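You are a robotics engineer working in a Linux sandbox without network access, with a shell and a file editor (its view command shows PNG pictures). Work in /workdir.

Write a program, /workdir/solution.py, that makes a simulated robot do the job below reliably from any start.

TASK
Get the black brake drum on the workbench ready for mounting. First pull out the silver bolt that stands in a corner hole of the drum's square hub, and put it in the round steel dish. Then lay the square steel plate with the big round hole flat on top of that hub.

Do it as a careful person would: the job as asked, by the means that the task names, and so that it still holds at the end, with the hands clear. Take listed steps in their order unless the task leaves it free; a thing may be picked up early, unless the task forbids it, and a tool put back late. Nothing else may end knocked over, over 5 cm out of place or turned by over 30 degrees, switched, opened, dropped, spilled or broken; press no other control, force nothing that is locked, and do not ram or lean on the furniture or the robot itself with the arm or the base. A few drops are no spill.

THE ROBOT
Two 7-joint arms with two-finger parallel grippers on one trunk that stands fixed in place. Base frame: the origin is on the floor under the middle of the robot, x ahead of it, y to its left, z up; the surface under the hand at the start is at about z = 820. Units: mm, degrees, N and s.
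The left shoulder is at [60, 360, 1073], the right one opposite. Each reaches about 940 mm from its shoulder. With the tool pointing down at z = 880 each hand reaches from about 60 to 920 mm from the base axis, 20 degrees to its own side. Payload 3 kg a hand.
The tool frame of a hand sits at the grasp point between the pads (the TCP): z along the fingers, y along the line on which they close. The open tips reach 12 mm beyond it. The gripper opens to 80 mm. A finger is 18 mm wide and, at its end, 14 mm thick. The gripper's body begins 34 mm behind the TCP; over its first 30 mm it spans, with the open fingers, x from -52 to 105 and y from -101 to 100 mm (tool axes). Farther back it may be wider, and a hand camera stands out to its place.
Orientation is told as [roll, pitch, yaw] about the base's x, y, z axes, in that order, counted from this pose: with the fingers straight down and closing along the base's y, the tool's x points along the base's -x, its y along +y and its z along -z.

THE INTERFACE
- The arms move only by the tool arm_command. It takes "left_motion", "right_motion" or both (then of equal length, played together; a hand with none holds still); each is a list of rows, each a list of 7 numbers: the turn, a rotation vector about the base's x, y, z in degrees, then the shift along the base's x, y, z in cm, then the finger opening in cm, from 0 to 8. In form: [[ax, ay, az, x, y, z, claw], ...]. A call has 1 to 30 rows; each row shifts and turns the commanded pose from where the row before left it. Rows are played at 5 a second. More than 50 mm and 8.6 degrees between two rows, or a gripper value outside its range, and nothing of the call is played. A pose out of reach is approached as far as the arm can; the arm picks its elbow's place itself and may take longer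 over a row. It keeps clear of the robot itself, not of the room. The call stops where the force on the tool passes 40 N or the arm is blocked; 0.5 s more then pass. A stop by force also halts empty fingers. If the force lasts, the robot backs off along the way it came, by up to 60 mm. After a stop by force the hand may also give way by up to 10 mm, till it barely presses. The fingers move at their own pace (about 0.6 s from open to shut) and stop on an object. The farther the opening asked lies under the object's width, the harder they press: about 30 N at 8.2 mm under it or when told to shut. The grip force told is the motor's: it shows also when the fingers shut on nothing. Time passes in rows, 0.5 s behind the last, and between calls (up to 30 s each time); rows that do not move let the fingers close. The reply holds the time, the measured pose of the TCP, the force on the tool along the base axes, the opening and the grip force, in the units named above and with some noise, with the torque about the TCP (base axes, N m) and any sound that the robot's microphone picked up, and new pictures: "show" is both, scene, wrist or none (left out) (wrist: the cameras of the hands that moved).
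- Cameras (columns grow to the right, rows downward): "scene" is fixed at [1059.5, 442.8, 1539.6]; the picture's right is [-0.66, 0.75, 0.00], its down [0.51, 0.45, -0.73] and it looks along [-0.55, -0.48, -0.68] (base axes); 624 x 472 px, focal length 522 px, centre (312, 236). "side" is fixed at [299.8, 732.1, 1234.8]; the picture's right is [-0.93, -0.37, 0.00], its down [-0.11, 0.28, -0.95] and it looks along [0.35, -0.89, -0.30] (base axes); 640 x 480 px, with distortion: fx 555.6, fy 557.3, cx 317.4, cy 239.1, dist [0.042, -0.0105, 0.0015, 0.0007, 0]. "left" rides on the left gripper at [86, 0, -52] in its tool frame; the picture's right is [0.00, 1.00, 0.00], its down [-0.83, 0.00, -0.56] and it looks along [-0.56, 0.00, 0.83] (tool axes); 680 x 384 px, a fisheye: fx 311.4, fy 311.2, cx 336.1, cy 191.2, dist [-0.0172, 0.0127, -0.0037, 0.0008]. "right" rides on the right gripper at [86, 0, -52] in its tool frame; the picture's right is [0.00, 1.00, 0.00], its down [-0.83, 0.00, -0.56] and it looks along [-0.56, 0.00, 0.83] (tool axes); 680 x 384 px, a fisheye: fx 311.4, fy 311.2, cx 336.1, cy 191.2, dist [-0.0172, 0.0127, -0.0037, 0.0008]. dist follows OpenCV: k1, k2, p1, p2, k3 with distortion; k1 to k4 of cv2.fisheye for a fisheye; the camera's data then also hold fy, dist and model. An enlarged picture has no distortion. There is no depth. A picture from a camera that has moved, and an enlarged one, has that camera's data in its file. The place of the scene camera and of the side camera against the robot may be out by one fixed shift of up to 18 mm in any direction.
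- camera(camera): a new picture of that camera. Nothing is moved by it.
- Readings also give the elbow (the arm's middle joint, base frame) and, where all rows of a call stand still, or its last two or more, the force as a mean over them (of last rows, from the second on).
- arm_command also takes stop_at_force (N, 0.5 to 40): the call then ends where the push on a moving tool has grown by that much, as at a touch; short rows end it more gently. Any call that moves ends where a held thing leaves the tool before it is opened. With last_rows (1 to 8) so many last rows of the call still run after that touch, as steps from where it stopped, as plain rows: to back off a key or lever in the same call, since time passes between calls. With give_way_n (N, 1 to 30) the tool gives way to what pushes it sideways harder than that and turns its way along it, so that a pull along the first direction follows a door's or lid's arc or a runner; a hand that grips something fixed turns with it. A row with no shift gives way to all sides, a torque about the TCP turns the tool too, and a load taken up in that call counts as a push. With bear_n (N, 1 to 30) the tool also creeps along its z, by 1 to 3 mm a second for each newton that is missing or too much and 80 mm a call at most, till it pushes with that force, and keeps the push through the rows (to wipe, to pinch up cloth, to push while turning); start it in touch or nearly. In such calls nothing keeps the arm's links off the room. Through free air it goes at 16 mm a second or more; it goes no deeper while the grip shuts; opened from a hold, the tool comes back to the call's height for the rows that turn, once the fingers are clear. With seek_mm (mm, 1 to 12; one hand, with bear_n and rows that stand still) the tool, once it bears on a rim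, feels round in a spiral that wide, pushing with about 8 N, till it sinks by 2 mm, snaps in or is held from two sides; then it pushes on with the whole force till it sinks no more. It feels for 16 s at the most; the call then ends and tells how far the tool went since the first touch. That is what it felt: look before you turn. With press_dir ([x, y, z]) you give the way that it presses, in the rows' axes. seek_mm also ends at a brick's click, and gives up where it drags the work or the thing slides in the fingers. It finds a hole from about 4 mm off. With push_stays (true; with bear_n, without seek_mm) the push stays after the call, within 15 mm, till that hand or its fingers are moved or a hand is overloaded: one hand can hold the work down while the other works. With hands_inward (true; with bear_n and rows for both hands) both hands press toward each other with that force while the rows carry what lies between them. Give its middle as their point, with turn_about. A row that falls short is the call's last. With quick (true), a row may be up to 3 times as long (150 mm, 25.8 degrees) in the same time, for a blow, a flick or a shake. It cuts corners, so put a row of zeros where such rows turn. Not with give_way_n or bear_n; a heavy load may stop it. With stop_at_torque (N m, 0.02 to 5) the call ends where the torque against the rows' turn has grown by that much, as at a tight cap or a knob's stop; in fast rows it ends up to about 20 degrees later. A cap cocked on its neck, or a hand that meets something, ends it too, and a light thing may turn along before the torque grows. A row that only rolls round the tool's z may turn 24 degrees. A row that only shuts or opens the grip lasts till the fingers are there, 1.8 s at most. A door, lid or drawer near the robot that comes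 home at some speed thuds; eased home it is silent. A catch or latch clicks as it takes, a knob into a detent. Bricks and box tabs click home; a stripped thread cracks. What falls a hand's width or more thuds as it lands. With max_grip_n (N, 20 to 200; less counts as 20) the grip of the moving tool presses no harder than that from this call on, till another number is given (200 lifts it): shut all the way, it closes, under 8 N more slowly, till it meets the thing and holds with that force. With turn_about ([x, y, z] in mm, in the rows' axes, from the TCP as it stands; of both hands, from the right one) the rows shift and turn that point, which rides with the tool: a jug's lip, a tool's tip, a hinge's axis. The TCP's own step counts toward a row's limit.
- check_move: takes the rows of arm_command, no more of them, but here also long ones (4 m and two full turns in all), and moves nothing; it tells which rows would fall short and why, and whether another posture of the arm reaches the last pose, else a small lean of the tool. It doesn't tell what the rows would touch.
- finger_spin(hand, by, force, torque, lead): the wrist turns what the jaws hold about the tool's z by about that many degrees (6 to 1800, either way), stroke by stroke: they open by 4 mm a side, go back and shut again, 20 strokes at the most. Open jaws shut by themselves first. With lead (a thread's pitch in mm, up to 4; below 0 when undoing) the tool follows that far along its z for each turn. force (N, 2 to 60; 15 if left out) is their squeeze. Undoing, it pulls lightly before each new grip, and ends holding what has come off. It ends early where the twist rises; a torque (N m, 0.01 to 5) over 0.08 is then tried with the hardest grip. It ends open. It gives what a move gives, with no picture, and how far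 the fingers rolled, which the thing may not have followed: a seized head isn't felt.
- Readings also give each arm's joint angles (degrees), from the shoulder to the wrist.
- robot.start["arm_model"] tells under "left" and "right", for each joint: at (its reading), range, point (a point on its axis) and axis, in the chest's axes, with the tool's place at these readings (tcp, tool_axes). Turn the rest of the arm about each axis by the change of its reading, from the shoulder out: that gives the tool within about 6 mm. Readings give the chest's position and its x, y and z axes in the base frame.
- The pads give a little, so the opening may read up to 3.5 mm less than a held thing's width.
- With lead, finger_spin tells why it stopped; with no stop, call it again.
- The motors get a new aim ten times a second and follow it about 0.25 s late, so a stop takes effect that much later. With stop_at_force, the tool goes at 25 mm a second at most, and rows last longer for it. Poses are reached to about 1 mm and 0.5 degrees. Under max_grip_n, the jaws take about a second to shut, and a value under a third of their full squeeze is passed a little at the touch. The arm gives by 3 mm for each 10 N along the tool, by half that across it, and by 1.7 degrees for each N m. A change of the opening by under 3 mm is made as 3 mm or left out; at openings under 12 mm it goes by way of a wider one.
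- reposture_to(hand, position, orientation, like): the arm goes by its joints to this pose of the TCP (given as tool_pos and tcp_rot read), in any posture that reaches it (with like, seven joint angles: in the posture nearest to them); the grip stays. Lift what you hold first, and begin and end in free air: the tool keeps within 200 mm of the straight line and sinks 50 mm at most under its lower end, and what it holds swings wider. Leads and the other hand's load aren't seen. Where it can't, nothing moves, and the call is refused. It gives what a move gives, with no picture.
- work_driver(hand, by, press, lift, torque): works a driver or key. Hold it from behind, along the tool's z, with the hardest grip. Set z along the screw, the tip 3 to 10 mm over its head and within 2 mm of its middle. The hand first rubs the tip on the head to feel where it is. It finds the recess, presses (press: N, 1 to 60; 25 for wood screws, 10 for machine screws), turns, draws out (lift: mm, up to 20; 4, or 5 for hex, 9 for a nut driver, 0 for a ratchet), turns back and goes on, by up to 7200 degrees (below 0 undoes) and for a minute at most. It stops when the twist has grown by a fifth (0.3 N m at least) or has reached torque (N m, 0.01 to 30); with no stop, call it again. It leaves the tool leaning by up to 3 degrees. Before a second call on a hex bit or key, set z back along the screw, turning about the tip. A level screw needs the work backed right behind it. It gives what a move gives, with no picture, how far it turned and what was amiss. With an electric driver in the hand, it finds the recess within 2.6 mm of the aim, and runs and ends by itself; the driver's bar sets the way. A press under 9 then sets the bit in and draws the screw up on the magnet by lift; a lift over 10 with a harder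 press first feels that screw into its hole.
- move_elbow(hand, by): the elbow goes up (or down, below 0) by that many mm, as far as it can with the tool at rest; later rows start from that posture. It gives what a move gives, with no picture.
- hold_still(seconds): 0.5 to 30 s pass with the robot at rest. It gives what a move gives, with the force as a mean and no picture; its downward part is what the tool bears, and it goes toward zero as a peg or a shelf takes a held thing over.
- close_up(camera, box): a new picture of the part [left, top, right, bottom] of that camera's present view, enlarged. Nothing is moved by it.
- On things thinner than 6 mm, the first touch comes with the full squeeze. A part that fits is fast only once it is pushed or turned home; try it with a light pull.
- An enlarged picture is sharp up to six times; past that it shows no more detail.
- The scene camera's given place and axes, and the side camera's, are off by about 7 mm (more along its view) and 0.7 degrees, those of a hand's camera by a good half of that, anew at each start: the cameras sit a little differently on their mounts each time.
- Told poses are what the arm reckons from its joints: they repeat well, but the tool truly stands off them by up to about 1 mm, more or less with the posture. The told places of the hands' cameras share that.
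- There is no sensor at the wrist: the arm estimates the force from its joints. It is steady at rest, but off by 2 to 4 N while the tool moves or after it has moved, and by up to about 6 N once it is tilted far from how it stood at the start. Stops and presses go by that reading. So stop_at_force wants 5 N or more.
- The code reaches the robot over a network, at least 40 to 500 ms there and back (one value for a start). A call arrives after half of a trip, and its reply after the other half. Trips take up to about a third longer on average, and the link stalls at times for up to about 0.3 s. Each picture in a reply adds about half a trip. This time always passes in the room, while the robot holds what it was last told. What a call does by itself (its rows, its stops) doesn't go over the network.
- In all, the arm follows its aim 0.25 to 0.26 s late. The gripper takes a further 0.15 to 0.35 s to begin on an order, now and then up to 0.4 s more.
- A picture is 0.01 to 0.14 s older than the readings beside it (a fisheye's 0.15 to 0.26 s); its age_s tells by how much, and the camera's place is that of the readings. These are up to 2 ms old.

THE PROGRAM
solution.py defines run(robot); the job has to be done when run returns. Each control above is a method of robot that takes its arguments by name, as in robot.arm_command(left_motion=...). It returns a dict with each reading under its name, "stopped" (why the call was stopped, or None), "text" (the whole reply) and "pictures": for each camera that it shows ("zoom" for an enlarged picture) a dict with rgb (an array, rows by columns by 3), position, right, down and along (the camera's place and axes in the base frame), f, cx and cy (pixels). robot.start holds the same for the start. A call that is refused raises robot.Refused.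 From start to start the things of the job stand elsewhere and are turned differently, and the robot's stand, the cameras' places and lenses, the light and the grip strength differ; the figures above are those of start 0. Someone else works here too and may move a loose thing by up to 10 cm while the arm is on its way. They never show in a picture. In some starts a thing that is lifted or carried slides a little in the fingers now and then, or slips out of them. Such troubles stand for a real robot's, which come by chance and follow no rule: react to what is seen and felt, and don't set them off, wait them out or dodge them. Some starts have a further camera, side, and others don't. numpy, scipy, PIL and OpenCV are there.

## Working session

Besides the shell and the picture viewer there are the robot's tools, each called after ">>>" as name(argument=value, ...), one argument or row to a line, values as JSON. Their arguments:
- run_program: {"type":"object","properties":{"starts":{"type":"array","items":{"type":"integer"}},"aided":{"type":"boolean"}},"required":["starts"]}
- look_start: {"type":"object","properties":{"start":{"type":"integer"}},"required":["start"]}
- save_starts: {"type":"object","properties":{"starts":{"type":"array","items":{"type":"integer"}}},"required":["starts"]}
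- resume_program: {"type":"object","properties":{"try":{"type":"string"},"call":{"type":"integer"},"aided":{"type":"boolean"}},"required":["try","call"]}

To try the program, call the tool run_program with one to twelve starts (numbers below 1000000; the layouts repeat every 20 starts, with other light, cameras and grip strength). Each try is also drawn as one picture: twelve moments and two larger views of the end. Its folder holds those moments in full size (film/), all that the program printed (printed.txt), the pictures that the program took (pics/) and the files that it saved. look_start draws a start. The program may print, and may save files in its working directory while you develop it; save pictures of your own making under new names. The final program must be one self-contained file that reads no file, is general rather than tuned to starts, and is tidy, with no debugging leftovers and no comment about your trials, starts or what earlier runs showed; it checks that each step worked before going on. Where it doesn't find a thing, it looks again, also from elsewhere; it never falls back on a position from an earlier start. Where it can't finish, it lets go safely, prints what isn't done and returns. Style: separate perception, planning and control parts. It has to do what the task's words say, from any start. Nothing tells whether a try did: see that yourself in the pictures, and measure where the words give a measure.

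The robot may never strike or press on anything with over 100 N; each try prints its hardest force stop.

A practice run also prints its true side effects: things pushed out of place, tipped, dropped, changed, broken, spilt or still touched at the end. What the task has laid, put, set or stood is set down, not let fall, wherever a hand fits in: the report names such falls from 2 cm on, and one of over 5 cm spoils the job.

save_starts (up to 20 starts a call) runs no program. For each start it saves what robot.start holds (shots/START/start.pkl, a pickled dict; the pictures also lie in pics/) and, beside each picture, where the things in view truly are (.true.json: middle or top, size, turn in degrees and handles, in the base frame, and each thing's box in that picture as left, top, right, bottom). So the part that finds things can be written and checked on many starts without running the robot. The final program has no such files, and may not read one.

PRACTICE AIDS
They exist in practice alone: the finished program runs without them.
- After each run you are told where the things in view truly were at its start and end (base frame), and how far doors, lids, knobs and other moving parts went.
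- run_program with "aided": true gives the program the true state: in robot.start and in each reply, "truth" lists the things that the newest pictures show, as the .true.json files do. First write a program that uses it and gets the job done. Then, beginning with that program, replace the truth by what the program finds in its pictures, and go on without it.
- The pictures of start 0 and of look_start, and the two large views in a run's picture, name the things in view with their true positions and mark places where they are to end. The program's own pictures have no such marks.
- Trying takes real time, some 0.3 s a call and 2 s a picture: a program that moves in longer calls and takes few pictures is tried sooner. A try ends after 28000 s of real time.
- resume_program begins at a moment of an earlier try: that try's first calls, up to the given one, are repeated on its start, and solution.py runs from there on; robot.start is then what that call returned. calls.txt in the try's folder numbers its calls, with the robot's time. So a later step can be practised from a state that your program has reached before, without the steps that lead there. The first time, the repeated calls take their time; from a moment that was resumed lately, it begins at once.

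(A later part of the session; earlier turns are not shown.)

```bash
cd /workdir; ls; wc -l src/*; cat build.sh ed.py; cat src/d_ctl.py
```

```text
D.pkl
__pycache__
build.sh
ds.py
ed.py
geo.py
h.py
lg.py
mont.py
pics
runs
shots
solution.py
src
start0
t1.py
t10.py
t11.py
t12.py
t13.py
t14.py
t14_new.py
t15.py
t16.py
t17.py
t18.py
t19.py
t2.py
t20.py
t21.py
t22.py
t3.py
t4.py
t5.py
t6.py
t7.py
t8.py
t9.py
tab.py
v
x1.py
x2.py
xlib.py
   158 src/a_head.py
   176 src/b1_see.py
   194 src/b2_fit.py
    99 src/b3_bolt.py
   437 src/c_plan.py
   145 src/d_ctl.py
   536 src/e_job.py
   108 src/x_aided.py
    28 src/x_dev.py
    29 src/x_drop.py
     3 src/x_leave.py
   115 src/x_pull.py
    17 src/x_survey.py
  2045 total
#!/bin/bash
cd /workdir/src; cat a_head.py b1_see.py b2_fit.py b3_bolt.py c_plan.py d_ctl.py e_job.py $1 > ../solution.py; python3 -m py_compile ../solution.py && wc -l ../solution.py
def sub(f,a,b):
    s=open('/workdir/src/'+f).read(); assert s.count(a)==1,(f,a,s.count(a)); open('/workdir/src/'+f,'w').write(s.replace(a,b))
def between(f,a,b,new):
    """replace from the start of marker a up to (not including) marker b"""
    s=open('/workdir/src/'+f).read(); assert s.count(a)==1,(f,a,s.count(a)); i=s.index(a); j=s.index(b,i+1) if b else len(s)
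    open('/workdir/src/'+f,'w').write(s[:i]+new+s[j:])
# ======================================================================================
# Control
# ======================================================================================

FAST, CARRY, SLOW, CREEP = 45.0, 26.0, 12.0, 2.0    # longest row, in mm
ROW_TURN, ROW_LIMIT = 8.0, 28
TOUCH_FORCE, SEAT_FORCE, PULL_FORCE, DRAG_FORCE, SLIDE_FORCE = 6.0, 8.0, 10.0, 15.0, 20.0
OVERRUN = 12.0                      # how far past an expected touch the tool feels, since the arm gives
EMPTY, RELEASE = 4.0, 11.0          # shut fingers narrower than this hold nothing; how far they open to let go
DISH_FRAMING = {"height": 135, "angle": 18}


def row_between(a, b, opening):
    spin = Rotation.from_matrix(b.axes @ a.axes.T).as_rotvec(degrees=True)
    return [float(value) for value in (*spin, *(b.pos - a.pos) / 10, opening / 10)]


def rows_through(poses, opening):
    return [row_between(a, b, opening) for a, b in zip(poses, poses[1:])]


class Arm:
    """Moves one arm. Rows count from the commanded pose, so that pose is tracked here as `aim`."""

    def __init__(self, robot, side):
        self.robot, self.side = robot, side
        self.reach, self.eye = Reach(side, robot.start), Eye()
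        self.reading = robot.start
        self.aim = self.measured(0.0)
        self.opening = float(np.clip(round(self.width), 0, 80))
        self.holds = None           # the place of a held thing in the tool frame
        self.last_held_at = None    # where the tool was when it last held something

    @property
    def pace(self):
        return CARRY if self.holds else FAST

    @property
    def axes(self):
        return turn("xyz", self.reading[self.side + "_tcp_rot"]) @ TOOL_DOWN

    @property
    def pos(self):
        return np.array(self.reading[self.side + "_tool_pos"], float)

    def to_base(self, points):
        return self.pos + np.asarray(points) @ self.axes.T

    @property
    def width(self):
        return float(self.reading[self.side + "_width"])

    @property
    def force(self):
        return np.array(self.reading[self.side + "_wrist_force"], float)

    def measured(self, about_yaw):
        """The pose that the readings tell, with the winding nearest to that yaw."""
        _, tilt, yaw = self.reading[self.side + "_tcp_rot"]
        return Pose(self.pos, about_yaw + wrap(yaw - about_yaw), tilt)

    def can_pass(self, waypoints):
        """Asks the robot whether the tool can go through the waypoints from where it is."""
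        poses = [self.aim]
        for goal in waypoints:
            start = poses[-1]
            count = int(abs(goal.yaw - start.yaw) / 60) + 1
            poses += [start.towards(goal, (k + 1) / count) for k in range(count)]
        try:
            reply = self.robot.check_move(**{self.side + "_motion": rows_through(poses, self.opening)})
        except self.robot.Refused:
            return False
        return "would fall short" not in reply["text"]

    def play(self, poses, **options):
        """Plays one call through the poses, and tells why it was stopped, if it was."""
        rows = rows_through([self.aim, *poses], self.opening)
        self.reading = self.robot.arm_command(**{self.side + "_motion": rows}, **options)
        stopped = self.reading["stopped"]
        if self.holds or self.last_held_at is None:
            self.last_held_at = self.pos
        if stopped and "left the tool" in stopped:
            self.holds = None
        if stopped:
            yaw = self.reading[self.side + "_tcp_rot"][2]
            near = min([self.aim, *poses], key=lambda pose: np.linalg.norm(pose.pos - self.pos) + abs(wrap(pose.yaw - yaw)))
            self.aim = self.measured(near.yaw)
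        else:
            self.aim = poses[-1]
        return stopped

    def move(self, waypoints, pace=FAST):
        """Goes through the waypoints, easing in and out of each leg."""
        for goal in waypoints:
            start = self.aim
            angle = np.hypot(goal.yaw - start.yaw, goal.tilt - start.tilt)
            length = 1.5 * max(np.linalg.norm(goal.pos - start.pos) / pace, angle / min(ROW_TURN, pace / 4))
            calls = int(np.ceil(length / ROW_LIMIT)) if length > 0.05 else 0
            for call in range(calls):
                time = np.linspace(0, 1, int(np.ceil(length / calls)) + 1)[1:]
                stopped = self.play([start.towards(goal, (call + s) / calls) for s in time * time * (3 - 2 * time)])
                if stopped:
                    raise Trouble(f"the {self.side} arm was stopped ({stopped})")
            miss = np.linalg.norm(self.pos - goal.pos)
            if miss > 8:
                self.aim = self.measured(goal.yaw)
                raise Trouble(f"the {self.side} arm fell short by {miss:.0f} mm")

    def settle(self, goal, tolerance=1.0):
        """Goes to a pose nearby, and trims away what the arm misses it by."""
        self.move([goal], SLOW)
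        for _ in range(2):
            miss = goal.pos - self.pos
            if np.linalg.norm(miss) < tolerance:
                break
            self.play([self.aim.shifted(0.7 * miss)])

    def feel(self, goal, force=TOUCH_FORCE, pace=CREEP):
        """Goes gently toward a pose, and tells whether it met something on the way. A stop counts once it repeats."""
        last_stop = None
        while True:
            start = self.aim
            count = int(np.ceil(max(np.linalg.norm(goal.pos - start.pos) / pace, abs(goal.yaw - start.yaw) / 5, 1)))
            steps = [start.towards(goal, (k + 1) / count) for k in range(count)]
            if self.play(steps[:ROW_LIMIT], stop_at_force=force):
                if last_stop is not None and np.linalg.norm(self.pos - last_stop) < 1.5:
                    return True
                last_stop = self.pos
            elif count <= ROW_LIMIT:
                return False

    def grip(self, opening):
        self.opening = opening
        self.play([self.aim])

    def rise(self, height=HOVER):
        self.move([self.aim.raised(height)], SLOW)

    def picture(self):
        return self.robot.camera(camera=self.side)["pictures"][self.side]

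    def view(self):
        return self.eye.view(self.picture())
```

```bash
cd /workdir; cat src/e_job.py; cat src/x_drop.py src/x_dev.py
```

```text
class Cell:
    """The robot at its bench: it gets the arms about, and keeps what is known of the things up to date."""

    def __init__(self, robot):
        self.robot = robot
        self.arms = [Arm(robot, side) for side in SIDES]
        self.world = World()
        self.ruled_out = []         # (part, place) where a close look did not show that part

    def way(self, arm, goals, then=lambda goal: [], load=()):
        """Waypoints to the first of the goals that the arm can reach, and can go on from as `then` tells; or None."""
        for goal in goals[:12]:
            waypoints = route(arm.reach, self.world, arm.aim, goal, load)
            if arm.can_pass(waypoints + then(goal)):
                return waypoints
        return None

    def go(self, arm, goals, *options, **named):
        """Follows the way to one of the goals, and returns that goal."""
        waypoints = self.way(arm, goals, *options, **named)
        if waypoints is None:
            raise Trouble(f"the {arm.side} arm has no way to where it is needed")
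        arm.move(waypoints, arm.pace)
        return waypoints[-1]

    def views_from(self, arm, choices):
        """Views of the hand camera: one from each list of poses in which the arm can reach any."""
        for goals in choices:
            waypoints = self.way(arm, goals)
            if waypoints:
                arm.move(waypoints, arm.pace)
                yield arm.view()

    def hover(self, arm, goals, then=lambda goal: [], load=()):
        """Goes to over the first of the goals that the arm can reach; returns that goal."""
        def onward(above):
            return [above.raised(-HOVER), *then(above.raised(-HOVER))]

        return self.go(arm, [goal.raised(HOVER) for goal in goals], onward, load).raised(-HOVER)

    def park(self, *arms):
        for arm in arms:
            if span(arm.aim.pos, arm.reach.rest().pos) > 10:
                self.go(arm, [arm.reach.rest()])

    def engage(self, arm):
        self.park(*(other for other in self.arms if other is not arm))

    def fixed_view(self, camera="scene"):
        self.park(*self.arms)
        return View.of(self.robot.camera(camera=camera)["pictures"][camera])

    def overviews(self):
        """Views of the whole bench: from the fixed cameras first, then from the hands."""
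        for camera in ("scene", "side"):
            if camera in self.robot.start["pictures"]:
                yield self.fixed_view(camera)
        for arm in self.arms:
            self.engage(arm)
            yield from self.views_from(arm, ([pose] for pose in arm.reach.lookouts()))

    def seek(self, *parts):
        """Finds roughly those of the parts whose place is not known."""
        missing = [part for part in parts if getattr(self.world, part.name) is None]
        views = self.overviews()
        while missing:
            view = next(views, None)
            if view is None:
                self.ruled_out.clear()
                raise Trouble(f"the {missing[0].name} is nowhere to be seen")
            for part in list(missing):
                avoided = [place for other, place in self.ruled_out if other is part]
                avoided += [self.world.drum] if self.world.drum is not None else []
                for place in rough_places(view, part, BENCH_Z):
                    if all(span(place.pos, other.pos) > 60 for other in avoided):
                        setattr(self.world, part.name, place)
                        missing.remove(part)
                        break

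    def sight(self, arm, part):
        """Finds a part in a new picture from where the hand is. Returns that view, and how far the part has moved."""
        known = getattr(self.world, part.name)
        picture = arm.picture()
        place = arm.eye.find(picture, part, known.pos, 130)
        if place is None:
            return None, np.inf
        place = place.turned(180) if abs(wrap(place.yaw - known.yaw)) > 90 else place
        setattr(self.world, part.name, place)
        return arm.eye.view(picture), span(place.pos, known.pos) + abs(wrap(place.yaw - known.yaw))

    def examine(self, arm, part, windings, **framing):
        """Looks at a part from several sides, following it if it is not where it was; returns the views."""
        views = []
        for winding in (*windings, windings[0], -windings[0] + 30):
            known = getattr(self.world, part.name)
            self.go(arm, look_poses(arm.reach, self.world, known.above(part.top), winding, **framing))
            view, shift = self.sight(arm, part)
            views = [*views, view] if shift < 25 else [view] if shift < 60 else []
            if len(views) == len(windings):
                return views
        if views:
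            return views
        self.ruled_out.append((part, known))
        setattr(self.world, part.name, None)
        raise Trouble(f"the {part.name} is not where it was thought to be")

    def confirm(self, arm, part):
        """Updates the place of a part from where the hand hovers; returns its small shift."""
        known = getattr(self.world, part.name)
        if self.sight(arm, part)[1] > 10:
            raise Trouble(f"the {part.name} has moved")
        return getattr(self.world, part.name).pos - known.pos

    def filled_holes(self, arm):
        """Looks at the drum, and tells which corner holes of its hub are not seen to be empty."""
        views = self.examine(arm, DRUM, (55, -55))
        return CORNER_HOLES[~np.any([open_holes(view, self.world.drum) for view in views], axis=0)]


# ======================================================================================
# The job
# ======================================================================================

ATTEMPTS = 8


class BoltStep:
    """Brings the bolt from its hole in the hub into the dish."""
    goal = "the bolt is not in the dish"

    def __init__(self, cell):
        self.cell, self.world = cell, cell.world
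        self.arm = None
        self.survey = []            # (pose of the hand or None, view), from while the bolt stood in its hole
        self.loosened = False
        self.falls = []             # where the bolt has been found after a slip

    def attempt(self):
        self.cell.seek(DRUM, DISH)
        self.arm = self.arm or min(self.cell.arms, key=lambda arm: max(
            span(arm.reach.shoulder, self.world.drum.pos) + 30, span(arm.reach.shoulder, self.world.dish.pos)))
        self.cell.engage(self.arm)
        if not self.arm.holds:
            self.arm.grip(80)
            if self.loosened:
                self.retrieve()
            else:
                self.take_from_hub()
        self.lay_in_dish()

    def take_from_hub(self):
        scene = self.cell.fixed_view()
        holes = self.cell.filled_holes(self.arm)
        if len(holes) != 1:
            raise Trouble(f"{len(holes)} holes of the hub look filled")
        head = self.world.drum.to_base((*holes[0], BOLT_TOP))
        self.take_survey(scene, head)
        self.pull(head)

    def take_survey(self, scene, head):
        """Keeps pictures of the drum and of the way to the dish, so that a dropped bolt would show as a change."""
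        arm, world = self.arm, self.world
        way = world.dish.pos - world.drum.pos
        between = world.drum.pos + way / 2 + 30 * heading(bearing(way))
        views = [(None, scene)]
        for target, winding, height in ((world.drum.above(HUB_TOP), -55, 180), (world.drum.above(HUB_TOP), 55, 180),
                                        (between, 70, 240), (between, -70, 240)):
            pose = self.cell.go(arm, look_poses(arm.reach, world, target, winding, height, 24))
            views.append((pose, arm.view()))
        world.drum = by_label([view for _, view in views[1:]], world.drum)
        standing = head + box_points((-11, 11), (-11, 11), (2, HUB_TOP - BOLT_TOP))
        self.survey = [(pose, view.without(standing) if pose else view) for pose, view in views]

    def pull(self, head):
        """Draws the bolt out of its hole; `head` is the place of its top."""
        arm, world = self.arm, self.world
        on_drum = world.drum.to_own(head)
        arm.grip(0)
        grasp = self.cell.hover(arm, ranked(bolt_grasps(arm.reach, world, head)),
                                lambda grasp: [grasp.raised(THREAD_START).swung(head, UNSCREW).raised(HOVER)])
        self.cell.confirm(arm, DRUM)
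        grasp, head = grasp.shifted(world.drum.to_base(on_drum) - head), world.drum.to_base(on_drum)

        touch = touch_pose(grasp, head)
        arm.move([touch.raised(25)], SLOW)
        touched = arm.feel(touch.raised(-OVERRUN))
        standing = arm.pos[2] - touch.pos[2]
        if not touched or not has_stayed(arm.view(), DRUM.rough_outline, world.drum):
            raise Trouble("the bolt's head was not felt where it was seen")
        arm.move([grasp.raised(standing + BOLT_HEAD + 3)], SLOW)
        arm.grip(BOLT_OPENING)
        if arm.feel(grasp.raised(standing)):
            raise Trouble("the fingers met something beside the bolt")
        arm.settle(grasp.raised(standing))
        arm.grip(0)
        if not 11 < arm.width < 18.5:
            raise Trouble(f"the fingers shut to {arm.width:.0f} mm, not on the bolt's head")
        bolt = Place(head + (standing - BOLT_LENGTH / 2) * UP).seen_from(arm)
        self.loosened = True
        self.unscrew(grasp, head)
        self.lift(bolt, grasp.pos[2] + HOVER)

    def unscrew(self, grasp, head):
        """Draws the bolt up with a light pull, turning it anticlockwise where its thread catches."""
        def stage(lift, twist):
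            return grasp.raised(lift).swung(head, twist)

        arm = self.arm
        caught = arm.feel(stage(THREAD_START + 6, UNSCREW * 2 / 3), PULL_FORCE, 1.0)
        while caught and arm.aim.yaw < grasp.yaw + UNSCREW - 1:
            twist = min(arm.aim.yaw - grasp.yaw + 20, UNSCREW)
            arm.move([stage(arm.aim.pos[2] - grasp.pos[2], twist)], SLOW)
            caught = arm.feel(stage(THREAD_START + 6, twist), PULL_FORCE, 1.0)
        if caught or arm.feel(arm.aim.at_height(grasp.pos[2] + 28), PULL_FORCE):
            raise Trouble("the bolt is still caught in its hole")

    def lift(self, bolt, z):
        self.arm.holds = bolt
        self.arm.move([self.arm.aim.at_height(z)], SLOW)
        self.check_hold()

    def check_hold(self):
        if self.arm.width < EMPTY:
            raise Trouble("the bolt has slipped out")

    def retrieve(self):
        """Finds the bolt after it has left the hand, and takes it up again."""
        arm, world = self.arm, self.world
        self.cell.examine(arm, DISH, (0,), **DISH_FRAMING)
        heads = [world.drum.to_base((*hole, BOLT_TOP)) for hole in self.cell.filled_holes(arm)]
        changes = self.repeat_survey()
        for spot in [*(head - 12 * UP for head in heads), *changes.spots()]:
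            views = list(self.cell.views_from(arm, (look_poses(arm.reach, world, spot, winding, 90, 26)
                                                    for winding in np.linspace(*WINDING[arm.side], 9)[1::2])))
            if len(views) < 2:
                continue
            bolt = fit_bolt(views, spot, world.floors, changes)
            print("spot", spot.round().astype(int), "r%.0f l%.0f s%.2f" % (span(bolt.pos, world.drum.pos), bolt.lean, bolt.score))
            for head in heads:
                if np.linalg.norm(bolt.above(BOLT_LENGTH / 2) - head) < 5 and bolt.lean < 25:
                    return self.pull(head)
            if bolt.score > BOLT_SURE:
                self.falls.append(bolt.pos)
                return self.pick_up(bolt)
        raise Trouble("the dropped bolt is nowhere to be seen")

    def repeat_survey(self):
        """Takes the pictures of the survey once more, and tells how they differ round where the bolt was lost."""
        pairs = []
        for pose, before in self.survey[::-1]:
            if pose:
                self.cell.go(self.arm, [pose])
            pairs.append((before, self.arm.view() if pose else self.cell.fixed_view()))
        return Changes.between(pairs, self.world.relief(self.arm.last_held_at))

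    def straddle(self, bolt):
        """Brings the open fingers down beside the loose bolt; where something is in their way, it tries elsewhere."""
        arm = self.arm
        grasps = ranked(loose_grasps(arm.reach, self.world, bolt))
        for tries_left in range(4)[::-1]:
            grasp = self.cell.hover(arm, grasps)
            arm.grip(grasp.opening)
            if arm.feel(grasp.raised(-2)):
                arm.play([arm.aim.raised(1.5)])
            grasps = [other for other in grasps
                      if span(other.pos, grasp.pos) > 8 or abs(wrap(other.yaw - grasp.yaw, 180)) > 40]
            if arm.pos[2] < grasp.pos[2] + 5 or not (grasps and tries_left):
                return grasp
            print("blocked", round(arm.pos[2] - grasp.pos[2], 1))
            arm.rise()

    def pick_up(self, bolt):
        arm = self.arm
        grasp = self.straddle(bolt)
        dz = arm.pos[2] - grasp.pos[2]
        arm.grip(0)
        print("grasp tilt %.0f open %.0f dz %.1f w %.1f" % (grasp.tilt, grasp.opening, dz, arm.width))
        if arm.width < EMPTY:
            raise Trouble("the fingers missed the bolt")
        held = bolt.seen_from(arm)
        if arm.feel(arm.aim.shifted(12 * (bolt.axes[:, 2] if bolt.lean < 55 else UP)), PULL_FORCE):
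            raise Trouble("what the fingers hold does not come up")
        self.lift(held, grasp.pos[2] + HOVER)

    def lay_in_dish(self):
        arm, world = self.arm, self.world
        view, = self.cell.examine(arm, DISH, (0,), **DISH_FRAMING)
        before = dish_chart(view, world.dish)
        laying = self.cell.hover(arm, bolt_layings(arm.reach, world, arm.holds, arm.width + RELEASE, before, self.falls))
        laying = laying.shifted(self.cell.confirm(arm, DISH))
        arm.feel(laying.raised(-4))
        self.check_hold()
        if arm.pos[2] > laying.pos[2] + 14 or not has_stayed(arm.view(), DISH.outline, world.dish):
            raise Trouble("the bolt did not get down into the dish")
        self.let_go()
        arm.grip(80)
        view, = self.cell.examine(arm, DISH, (0,), **DISH_FRAMING)
        after = dish_chart(view, world.dish)
        area = np.sum(after.taken & (before.room(after.grid) > 2)) * after.step ** 2
        print("new area", area)
        if area < 120:
            raise Trouble("the bolt does not show in the dish")

    def let_go(self):
        self.arm.holds = None
        self.arm.grip(self.arm.width + RELEASE)
        self.arm.rise()

    def recover(self):
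        """Gets the hand clear after a trouble. It keeps the bolt if that is out of its hole."""
        arm = self.arm
        if arm is None:
            return
        arm.grip(arm.opening)
        if arm.width < EMPTY:
            arm.holds = None
        elif not arm.holds and arm.opening == 0:
            arm.grip(arm.width + RELEASE)
        if arm.pos[2] < BENCH_Z + 220:
            arm.rise()

    def give_up(self):
        """Sets a bolt that is still in the hand down on the bench, in front of the drum."""
        arm = self.arm
        if arm and arm.holds:
            self.cell.hover(arm, bench_layings(arm.reach, self.world))
            if arm.feel(arm.aim.at_height(BENCH_Z)):
                self.let_go()


class PlateStep:
    """Lays the plate on the hub."""
    goal = "the plate does not lie flat on the hub"

    def __init__(self, cell):
        self.cell, self.world = cell, cell.world
        self.arm = None
        self.pick_up = None         # the pose at which the held plate was taken
        self.mounted = False

    def attempt(self):
        for _ in range(4):
            if self.mounted:
                return self.check()
            self.cell.seek(DRUM, PLATE)
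            plan = self.choose()
            print(plan.kind, self.arm.side, round(plan.grasp.tilt))
            {"mount": self.mount, "lift": self.shift, "slide": self.slide, "drag": self.drag}[plan.kind](plan)
        raise Trouble("the plate could not be brought within reach of the hub")

    def chart_bench(self):
        """Charts the bare bench from the scene camera, set right by the plate, whose place a hand has measured."""
        view = self.cell.fixed_view()
        for place in rough_places(view, PLATE, BENCH_Z):
            if span(place.pos, self.world.plate.pos) < 70:
                chart = bench_chart(view, place)
                self.world.bench = Chart(chart.grid + self.world.plate.pos - place.pos, chart.taken)
                return

    def choose(self):
        """Plans the next move of the plate, looks at it with the arm that is to make it, and goes over it."""
        cell, world = self.cell, self.world
        self.chart_bench()
        reaches = [arm.reach for arm in cell.arms]
        for arm in dict.fromkeys(cell.arms[reaches.index(reach)] for reach in handiest(reaches, world)):
            self.arm = arm
            cell.engage(arm)
            arm.grip(80)
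            sees_drum = bool(ranked(mounts(arm.reach, world)))
            if sees_drum and len(cell.filled_holes(arm)):
                raise Trouble("the hub is not bare")
            cell.examine(arm, PLATE, (0,) if sees_drum else (55, -55))
            arm.grip(0)
            plans = [plan for plan in transfers(reaches, world) if plan.reach is arm.reach]
            for plan in [plan for plan in plans if sees_drum or plan.kind != "mount"][:15]:
                there = route(arm.reach, world, arm.aim, plan.grasp.raised(HOVER))
                lifted = plan.kind in ("mount", "lift")
                onward = route(arm.reach, world, there[-1], plan.laying.raised(OVER_BOSS)) if lifted else []
                if arm.can_pass([*there, plan.grasp, *onward, plan.laying]):
                    arm.move(there)
                    return replace(plan, grasp=plan.grasp.shifted(cell.confirm(arm, PLATE)))
        raise Trouble("neither arm has a way to move the plate")

    def enter(self, grasp):
        """Puts the shut fingers into the plate's hole, down to the bench. Returns the grasp, set right by what
        was seen and felt."""
        arm, world = self.arm, self.world
        arm.move([grasp.raised(25)], SLOW)
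        lift = PLATE_THICK - spread_depth(grasp.tilt)
        touched = arm.feel(grasp.raised(-lift - OVERRUN))
        plate = sight_held_plate(arm.view(), world.plate)
        if not touched or plate is None or arm.pos[2] > grasp.pos[2] + 4:
            raise Trouble("the fingers did not get into the plate's hole")
        grasp = grasp.shifted((plate.pos - world.plate.pos) * (1, 1, 0)).at_height(arm.pos[2] - 0.6 + lift)
        world.plate = plate.laid_at(BENCH_Z)
        return grasp

    def slide(self, plan):
        """Slides the plate along the bench, with the shut fingers in its hole."""
        arm = self.arm
        grasp = self.enter(plan.grasp).at_height(arm.pos[2] + 2)
        arm.move([grasp], SLOW)
        stuck = arm.feel(plan.laying.at_height(grasp.pos[2]), SLIDE_FORCE, 5.0)
        self.world.plate = replace(self.world.plate, pos=self.world.plate.pos + (arm.pos - grasp.pos) * (1, 1, 0))
        arm.move([arm.aim.shifted(4 * heading(bearing(grasp.pos - arm.pos)))], SLOW)
        arm.rise()
        if stuck:
            raise Trouble("the plate met something on the bench")

    def drag(self, plan):
        """Draws the plate out from under the drum, with the finger tips pressed on it."""
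        arm = self.arm
        arm.move([plan.grasp.raised(15)], SLOW)
        if not arm.feel(plan.grasp.raised(-OVERRUN)):
            raise Trouble("the plate was not felt where it was seen")
        start, shift = arm.aim, (plan.laying.pos - plan.grasp.pos) * (1, 1, 0)
        arm.play([start.shifted(shift * share) for share in (0, 0, 0, 0, *np.linspace(0, 1, 22))],
                 bear_n=DRAG_FORCE, press_dir=[0, 0, -1])
        arm.aim = arm.measured(start.yaw)
        self.world.plate = replace(self.world.plate, pos=self.world.plate.pos + shift)
        arm.rise()

    def lift(self, plan):
        """Lifts the plate on the fingers, spread in its hole."""
        arm = self.arm
        self.pick_up = self.enter(plan.grasp)
        arm.settle(self.pick_up)
        arm.grip(SPREAD)
        if not self.has_hold():
            raise Trouble("the fingers found no hold in the plate's hole")
        arm.holds = self.world.plate.seen_from(arm)
        arm.rise()
        self.check_hold(arm.view())

    def has_hold(self):
        return self.arm.width < SPREAD - 6

    def check_hold(self, view):
        """Sees how the plate hangs on the fingers, and returns the space that it takes up."""
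        arm = self.arm
        plate = sight_held_plate(view, arm.holds.carried_by(arm))
        if plate is None or not self.has_hold():
            raise Trouble("the plate is not seen in the hand")
        arm.holds = plate.seen_from(arm)
        return plate.to_base(PLATE_HULL)

    def shift(self, plan):
        self.lift(plan)
        self.set_down(plan.laying)

    def set_down(self, laying):
        arm = self.arm
        self.cell.hover(arm, [laying], load=[arm.holds.to_base(PLATE_HULL)])
        if not arm.feel(laying.raised(-OVERRUN), SEAT_FORCE) or arm.pos[2] > laying.pos[2] + 12:
            raise Trouble("the plate did not come down on the bench")
        self.world.plate = arm.holds.carried_by(arm).laid_at(BENCH_Z)
        self.let_go()

    def mount(self, plan):
        def over_boss():
            return min((pose for _, pose in hub_layings(arm.reach, world, arm.holds, arm.aim)),
                       key=lambda pose: abs(pose.yaw - plan.laying.yaw))

        def check_drum():
            view = arm.view()
            if not has_stayed(view.without(self.check_hold(view)), DRUM_EDGE, world.drum):
                raise Trouble("the drum has moved")

        arm, world = self.arm, self.world
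        self.lift(plan)
        self.cell.go(arm, [over_boss().raised(OVER_BOSS)], load=[arm.holds.to_base(PLATE_HULL)])
        check_drum()
        laying = over_boss()
        arm.settle(laying.raised(6))
        if not arm.feel(laying.raised(-PLATE_THICK / 2 - OVERRUN), SEAT_FORCE):
            raise Trouble("the plate did not come down on the boss")
        print("tips over boss %.1f sunk %.1f w %.1f" % (arm.pos[2] - arm.aim.tip_drop - self.world.drum.above(BOSS_TOP)[2], laying.pos[2] - arm.pos[2], arm.width))
        check_drum()
        self.let_go()
        self.mounted = True

    def let_go(self):
        arm = self.arm
        arm.holds = None
        arm.play([arm.aim.raised(1.5)])
        arm.grip(max(arm.width - 10, 12))
        arm.rise()

    def check(self):
        """Sees that the plate lies flat on the hub, round the boss."""
        arm, seat = self.arm, self.world.drum.above(HUB_TOP)
        arm.grip(80)
        self.cell.go(arm, look_poses(arm.reach, self.world, seat))
        plate, _ = locate(arm.view(), PLATE.outline, seat, 30, (0, 6, 12), lean=5.0)
        print("plate on hub", round(plate.score, 2), (plate.pos - seat).round(1), round(plate.lean, 1), round(wrap(plate.yaw - self.world.drum.yaw, 180), 1))
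        if plate.score < SURE or plate.lean > 2.5 or span(plate.pos, seat) > 4 or abs(plate.pos[2] - seat[2]) > 4:
            raise Trouble("the plate is not seen flat on the hub")

    def recover(self):
        """Gets the hand clear after a trouble. A plate that is still in it goes back to where it was taken."""
        arm = self.arm
        if arm is None:
            return
        if arm.holds and not self.has_hold():
            arm.holds = self.world.plate = None
        if arm.holds:
            self.set_down(self.pick_up)
        elif arm.pos[2] < BENCH_Z + 220:
            arm.rise()

    give_up = recover


def carry_out(step, refusal):
    """Tries a step until it has worked; if it will not, lets go safely. Tells whether it is done."""
    for action in (step.attempt, step.recover) * ATTEMPTS + (step.give_up,):
        try:
            action()
            if action == step.attempt:
                return True
        except (Trouble, refusal) as trouble:
            print(f"Trouble: {trouble}.")
    return False


def run(robot):
    cell = Cell(robot)
    steps = [BoltStep(cell), PlateStep(cell)]
    while steps and carry_out(steps[0], robot.Refused):
        steps.pop(0)
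    for step in steps:
        print(f"Not done: {step.goal}.")
    try:
        cell.park(*cell.arms)
    except (Trouble, robot.Refused) as trouble:
        print(f"The hands are not parked: {trouble}.")

_lay = BoltStep.lay_in_dish
ATTEMPTS = 12
def _drop(self):
    n = getattr(self, 'dropped', 0)
    if n >= 3:
        return _lay(self)
    self.dropped = n + 1
    arm, world = self.arm, self.world
    if n == 0:
        self.top = arm.aim
        self.rng = np.random.default_rng(int(abs(self.cell.robot.start['left_tool_pos'][0] * 10 + world.dish.pos[0] * 1000)))
    else:
        self.cell.go(arm, [self.top])
    goal = look_poses(arm.reach, world, world.dish.above(DISH_FLOOR), 0, **DISH_FRAMING)[0]
    path = [arm.aim] + route(arm.reach, world, arm.aim, goal)
    k = int(np.argmax([span(a.pos, b.pos) for a, b in zip(path, path[1:])]))
    arm.move(path[1:k + 1], CARRY)
    s = np.linspace(0, 1, 20)[1:]
    poses = [path[k].towards(path[k + 1], x) for x in s * s * (3 - 2 * s)]
    rows = rows_through([arm.aim, *poses], 0)
    j = int(self.rng.integers(0, 15))
    for r in rows[j:]: r[6] = min(arm.width / 10 + 2, 8)
    arm.reading = arm.robot.arm_command(**{arm.side + '_motion': rows})
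    arm.aim = arm.measured(poses[-1].yaw) if arm.reading['stopped'] else poses[-1]
    arm.holds = None
    raise Trouble('drop %d' % j)
BoltStep.lay_in_dish = _drop
PlateStep.attempt = lambda self: None


import pickle, traceback, builtins
_real_run = run
_eyes = []
_eye_init = Eye.__init__
def _init(s): _eye_init(s); _eyes.append(s)
Eye.__init__ = _init
class _Proxy:
    def __init__(s, robot): s._r, s.log, s.Refused, s.start = robot, [], robot.Refused, robot.start; s.t=0; s.add('start', {}, robot.start)
    def add(s, name, kw, r):
        r = dict(r); s.t = r.get('time', s.t); r['mounts'] = dict(zip(SIDES, [e.state[:6].copy() for e in _eyes]))
        r['pictures'] = {c: {**p, 'rgb': cv2.imencode('.png', p['rgb'])[1]} for c, p in r.get('pictures', {}).items()}
        s.log.append((name, kw, r))
    def __getattr__(s, name):
        f = getattr(s._r, name)
        def call(**kw):
            try: r = f(**kw)
            except s.Refused as e: s.log.append((name, kw, 'REFUSED %s' % e)); builtins.print('REFUSED', name, e); raise
            s.add(name, kw, r); return r
        return call
def run(robot):
    global print
    p = _Proxy(robot)
    print = lambda *a: builtins.print('[%d %.0fs]' % (len(p.log) - 1, p.t), *(str(x).replace('; the commanded pose is now the measured one', '').replace('. ', ' ') for x in a))
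    try: _real_run(p)
    except Exception: builtins.print(traceback.format_exc()[-300:])
    finally: pickle.dump(p.log, open('log.pkl', 'wb'))
```

```bash
cd /workdir; cat src/a_head.py src/b1_see.py
```

```text
"""Get the brake drum ready: move the silver bolt from its hub to the dish, then lay the plate on the hub.

The plate is wider than the jaws open, so it is carried by spreading both fingers inside its big hole.
Parts of this file: geometry, perception, planning, control, and the job that ties them together.
Lengths are in mm, angles in degrees and forces in N; places are in the base frame.
"""
import itertools
from dataclasses import dataclass, field, replace
from functools import cached_property, lru_cache

import cv2
import numpy as np
from scipy import fft, ndimage
from scipy.linalg import block_diag
from scipy.optimize import least_squares
from scipy.spatial.transform import Rotation

# ======================================================================================
# Geometry
# ======================================================================================

BENCH_Z = 820.0                     # as told; refined by touch

# Sizes of the parts. Heights count from the surface that a part stands on.
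CORNER_HOLES = np.array([[32.0, 36.0], [-32.0, 36.0], [-32.0, -36.0], [32.0, -36.0]])
DRUM_RADIUS, DRUM_RIM, DRUM_FACE, DRUM_FITTINGS = 124.3, 94.5, 98.0, 120.0
HUB_HALF, HUB_TOP = (45.3, 49.3), 122.0
BOSS_RADIUS, BOSS_TOP = 22.4, 137.0
BOLT_TOP, BOLT_LENGTH, BOLT_HEAD, FLANGE_RADIUS = 140.0, 41.0, 9.0, 10.5
BOLT_RINGS = np.array([(along, 4.8) for along in np.linspace(-20.5, 9.0, 11)]     # from its middle, and radius
                      + [(9.5, FLANGE_RADIUS), (11.3, FLANGE_RADIUS)] + [(along, 8.2) for along in (14.5, 17.5, 20.5)])
PLATE_HALF, PLATE_THICK, PLATE_RADIUS, BORE_RADIUS = (52.0, 56.0), 10.0, 72.0, 23.5
DISH_RADIUS, DISH_RIM, DISH_FLOOR_RADIUS, DISH_FLOOR = 73.0, 42.0, 61.0, 14.0
CLUTTER_TOP = 55.0                  # small things that lie about on the bench

# The hand, in its tool frame.
TIP_LENGTH, FINGER_HALF_WIDTH = 12.0, 9.0
FINGER_PROFILE = ((TIP_LENGTH, 14), (-4, 14), (-9, 18), (-15, 23), (-21, 27))        # z, and the thickness there
TOOL_DOWN = np.diag([-1.0, 1.0, -1.0])
UP = np.array([0.0, 0.0, 1.0])
SIDES = ("left", "right")


class Trouble(Exception):
    """A step did not work; the text says what was noticed."""


def turn(axis, degrees):
    return Rotation.from_euler(axis, degrees, degrees=True).as_matrix()


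def heading(degrees):
    return np.array([np.cos(np.radians(degrees)), np.sin(np.radians(degrees)), 0.0])


def bearing(vector):
    return float(np.degrees(np.arctan2(vector[1], vector[0])))


def wrap(angle, period=360.0):
    return (angle + period / 2) % period - period / 2


def span(a, b):
    """Level distance between two points, or between rows of points."""
    return np.linalg.norm(np.asarray(a)[..., :2] - np.asarray(b)[..., :2], axis=-1)


def box_points(xs, ys, zs):
    return np.array(list(itertools.product(xs, ys, zs)), float)


def bolt_drop(lean):
    """How far the lowest point of the bolt lies under its middle, when it leans that much from upright."""
    return float((BOLT_RINGS @ (-np.cos(np.radians(lean)), np.sin(np.radians(lean)))).max())


@dataclass(frozen=True)
class Pose:
    """A pose of the tool. It leans only about the line on which the fingers close, so the pads stay upright.

    The yaw is not wrapped, which keeps track of the wrist's winding. A positive tilt raises the camera.
    """
    pos: np.ndarray
    yaw: float
    tilt: float = 0.0

    @cached_property
    def axes(self):
        return turn("yz", [self.tilt, self.yaw]) @ TOOL_DOWN

    @property
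    def tip_drop(self):
        """How far the lowest corner of the finger tips lies under the TCP."""
        tilt = np.radians(self.tilt)
        return TIP_LENGTH * np.cos(tilt) + FINGER_HALF_WIDTH * abs(np.sin(tilt))

    def to_base(self, points):
        return self.pos + np.asarray(points) @ self.axes.T

    def shifted(self, shift):
        return replace(self, pos=self.pos + shift)

    def raised(self, height):
        return self.shifted(UP * height)

    def at_height(self, z):
        return self.raised(z - self.pos[2])

    def swung(self, centre, degrees):
        """This pose turned about the upright line through a point."""
        return Pose(centre + turn("z", degrees) @ (self.pos - centre), self.yaw + degrees, self.tilt)

    def towards(self, other, share):
        return Pose(self.pos + (other.pos - self.pos) * share, self.yaw + (other.yaw - self.yaw) * share,
                    self.tilt + (other.tilt - self.tilt) * share)


@dataclass(frozen=True)
class Place:
    """Where a part is: the middle of its underside, its axes, and how well a picture bears that out (0 to 1)."""
    pos: np.ndarray
    axes: np.ndarray = field(default_factory=lambda: np.eye(3))
    score: float = 0.0

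    @property
    def yaw(self):
        return bearing(self.axes[:, 0])

    @property
    def lean(self):
        return float(np.degrees(np.arccos(np.clip(self.axes[2, 2], -1, 1))))

    def to_base(self, points):
        return self.pos + np.asarray(points) @ self.axes.T

    def to_own(self, points):
        return (np.asarray(points) - self.pos) @ self.axes

    def above(self, height):
        return self.to_base(UP * height)

    def turned(self, degrees):
        return replace(self, axes=turn("z", degrees) @ self.axes)

    def laid_at(self, z):
        """This place, brought upright onto a surface at that height."""
        return Place(np.append(self.pos[:2], z), turn("z", self.yaw), self.score)

    def seen_from(self, frame):
        """This place in the frame of a tool pose or of another place."""
        return replace(self, pos=(self.pos - frame.pos) @ frame.axes, axes=frame.axes.T @ self.axes)

    def carried_by(self, frame):
        """The reverse of seen_from."""
        return replace(self, pos=frame.to_base(self.pos), axes=frame.axes @ self.axes)


# ======================================================================================
# Perception
# ======================================================================================

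@dataclass(frozen=True)
class View:
    """A picture, with the place of its camera. The axes are the picture's right, its down and the line of sight."""
    picture: dict
    tone: np.ndarray
    pos: np.ndarray
    axes: np.ndarray

    @classmethod
    def of(cls, picture):
        grey = picture["rgb"].astype(np.float32).mean(axis=2)
        axes = Rotation.from_matrix(np.column_stack([picture[key] for key in ("right", "down", "along")]))
        return cls(picture, cv2.GaussianBlur(np.log(grey + 14), (0, 0), 0.6), np.array(picture["position"], float),
                   axes.as_matrix())

    def remounted(self, mount):
        """The view with its camera shifted and turned in its own frame; mount holds the shift and the turn."""
        spin = Rotation.from_rotvec(mount[3:], degrees=True).as_matrix()
        return replace(self, pos=self.pos + self.axes @ mount[:3], axes=self.axes @ spin)

    def without(self, points):
        """The view with the region blanked out that the points enclose: what a held thing hides."""
        tone = self.tone.copy()
        cv2.fillConvexPoly(tone, cv2.convexHull(np.rint(self.project(points)).astype(np.int32)), np.nan)
        return replace(self, tone=tone)

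    def project(self, points):
        x, y, z = np.moveaxis((np.asarray(points) - self.pos) @ self.axes, -1, 0)
        lens = self.picture
        if lens.get("model") == "fisheye":
            radius = np.hypot(x, y) + 1e-9
            angle = np.arctan2(radius, z)
            scale = angle * np.polyval([*lens["dist"][::-1], 1], np.minimum(angle, 1.5) ** 2) / radius
            u, v = x * scale, y * scale
        else:
            u, v = (np.clip(part / np.maximum(z, 1e-3), -2, 2) for part in (x, y))
            if "dist" in lens:
                k1, k2, p1, p2, k3 = lens["dist"]
                r2 = u * u + v * v
                scale = np.polyval([k3, k2, k1, 1], r2)
                u, v = (u * scale + 2 * p1 * u * v + p2 * (r2 + 2 * u * u),
                        v * scale + 2 * p2 * u * v + p1 * (r2 + 2 * v * v))
        return np.stack([lens["cx"] + lens["f"] * u, lens["cy"] + lens.get("fy", lens["f"]) * v], axis=-1)

    def sample(self, points, image=None):
        """The tones (or the values of another image) at a grid of points; NaN outside the picture."""
        pixels = self.project(points).astype(np.float32)
        return cv2.remap(self.tone if image is None else image, pixels[..., 0], pixels[..., 1], cv2.INTER_LINEAR,
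                         borderValue=(np.nan,) * 3)


@dataclass(frozen=True)
class Outline:
    """Points on level edges of a part, in its own frame. Where `signed`, the normal points from dark to bright."""
    points: np.ndarray
    normals: np.ndarray
    signed: np.ndarray
    weights: np.ndarray

    def __add__(self, other):
        return Outline(*(np.concatenate(pair) for pair in zip(vars(self).values(), vars(other).values())))

    def __getitem__(self, chosen):
        return Outline(*(values[chosen] for values in vars(self).values()))


def edge(points, normals, height, inside, weight):
    """A closed edge with outward normals. inside: 1 if it is brighter there, -1 if darker, 0 if either may be."""
    count = len(points)
    return Outline(np.column_stack([points, np.full(count, height)]),
                   np.column_stack([normals, np.zeros(count)]) * (-inside or 1),
                   np.full(count, bool(inside)), np.full(count, weight / count))


def circle(radius, height, inside=0, weight=1.0, centre=(0, 0)):
    angles = np.linspace(0, 2 * np.pi, int(np.clip(radius * 1.6, 14, 90)), endpoint=False)
    normals = np.column_stack([np.cos(angles), np.sin(angles)])
    return edge(centre + radius * normals, normals, height, inside, weight)


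def square(half, height, inside, weight, corner):
    points, normals = [], []
    for sx, sy in itertools.product((1, -1), repeat=2):
        x, y = half[0] - corner, half[1] - corner
        bend = [(np.cos(a), np.sin(a)) for a in np.radians((20, 45, 70))]
        way = [(1, 0)] * 8 + bend + [(0, 1)] * 8
        steps = (np.arange(8) + 0.5) / 8
        core = [(x, y * s) for s in steps] + [(x, y)] * 3 + [(x * s, y) for s in steps]
        points.append((np.array(core) + corner * np.array(way)) * (sx, sy))
        normals.append(np.array(way) * (sx, sy))
    return edge(np.vstack(points), np.vstack(normals), height, inside, weight)


def corner_holes(radius, height, weight):
    holes = [circle(radius, height, -1, weight / 4, centre) for centre in CORNER_HOLES]
    return sum(holes[1:], holes[0])


@dataclass(frozen=True)
class Part:
    """How a part looks from close by and from afar, and the score that it reaches at least from afar."""
    name: str
    top: float
    outline: Outline
    rough_outline: Outline
    rough_score: float
    yaws: tuple = tuple(np.arange(0.0, 180.0, 3.0))


HUB_EDGES = (corner_holes(5.0, HUB_TOP, 0.35) + square(HUB_HALF, HUB_TOP, 1, 0.4, 14.5)
             + circle(BOSS_RADIUS, BOSS_TOP - 4, 1, 0.25))
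PLATE_EDGES = (corner_holes(5.8, PLATE_THICK, 0.4) + square(PLATE_HALF, PLATE_THICK, 0, 0.35, 12.5)
               + circle(BORE_RADIUS, PLATE_THICK, 0, 0.25))
DISH_EDGES = circle(DISH_RADIUS + 1.2, DISH_RIM, 0, 0.6) + circle(DISH_FLOOR_RADIUS + 2, DISH_FLOOR - 1.5, 0, 0.4)
DRUM_EDGE = circle(DRUM_RADIUS, DRUM_RIM, 0, 0.5)
DRUM = Part("drum", HUB_TOP, HUB_EDGES, HUB_EDGES + DRUM_EDGE, 0.42)
PLATE = Part("plate", PLATE_THICK, PLATE_EDGES, PLATE_EDGES, 0.55)
DISH = Part("dish", DISH_FLOOR, DISH_EDGES, DISH_EDGES, 0.55, (0.0,))
SURE = 0.62                         # the share of an outline that has to fit in a close view


def level_grid(low, high, step):
    """Points of a level grid between two corners, at the height of the first; rows run along x, columns along y."""
    x, y = np.meshgrid(np.arange(low[0], high[0], step), np.arange(low[1], high[1], step), indexing="ij")
    return np.dstack([x, y, np.full(x.shape, low[2])])


def look_up(grid, values, points):
    """What the values on a level grid come to at the points."""
    cells = (np.asarray(points) - grid[0, 0])[..., :2] / span(grid[1, 0], grid[0, 0])
    return ndimage.map_coordinates(values, np.moveaxis(cells, -1, 0), order=1)


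def edge_field(view, grid, faint=0.02):
    """The direction of the edge at each point of the grid as a complex number, of length near 1 for a clear edge."""
    tone = cv2.GaussianBlur(view.sample(grid), (0, 0), 0.8)
    along_x, along_y = np.gradient(tone)
    slope = np.nan_to_num(along_x + 1j * along_y)
    return (slope / np.sqrt(abs(slope) ** 2 + faint ** 2)).astype(np.complex64)


def search(view, outline, low, high, step, yaws=(0.0,), count=1):
    """The best places of an upright part between two corners; the first corner gives the height it stands at."""
    margin = span(outline.points, (0, 0)).max() + 3 * step
    grid = level_grid(np.subtract(low, (margin, margin, 0)), np.add(high, (margin, margin, 0)), step)
    shape = [fft.next_fast_len(size) for size in grid.shape[:2]]
    layers = []
    for height, signed in sorted(set(zip(outline.points[:, 2], outline.signed))):
        edges = edge_field(view, grid + height * UP)
        chosen = (outline.points[:, 2] == height) & (outline.signed == signed)
        edges = edges if signed else ndimage.gaussian_filter(edges ** 2, 1.0)
        layers.append((outline[chosen], 1 if signed else 2, fft.fft2(edges, shape) / outline.weights.sum()))
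    scores = []
    for yaw in yaws:
        spectrum, spin = 0, np.exp(1j * np.radians(yaw))
        for part, power, edges in layers:
            cells = (part.points[:, 0] + 1j * part.points[:, 1]) * spin / step
            template = np.zeros(shape, np.complex64)
            np.add.at(template, (np.rint(cells.real).astype(int), np.rint(cells.imag).astype(int)),
                      part.weights * ((part.normals[:, 0] + 1j * part.normals[:, 1]) * spin) ** power)
            spectrum = spectrum + edges * np.conj(fft.fft2(template))
        scores.append(fft.ifft2(spectrum).real[:grid.shape[0], :grid.shape[1]])
    best, best_yaw = np.max(scores, axis=0), np.take(yaws, np.argmax(scores, axis=0))
    best[np.any((grid < low)[..., :2] | (grid > high)[..., :2], axis=-1)] = -1
    places = []
    for _ in range(count):
        cell = np.unravel_index(np.argmax(best), best.shape)
        places.append(Place(grid[cell], turn("z", best_yaw[cell]), float(best[cell])))
        best[span(grid, grid[cell]) < margin / 2] = -1
    return places
```

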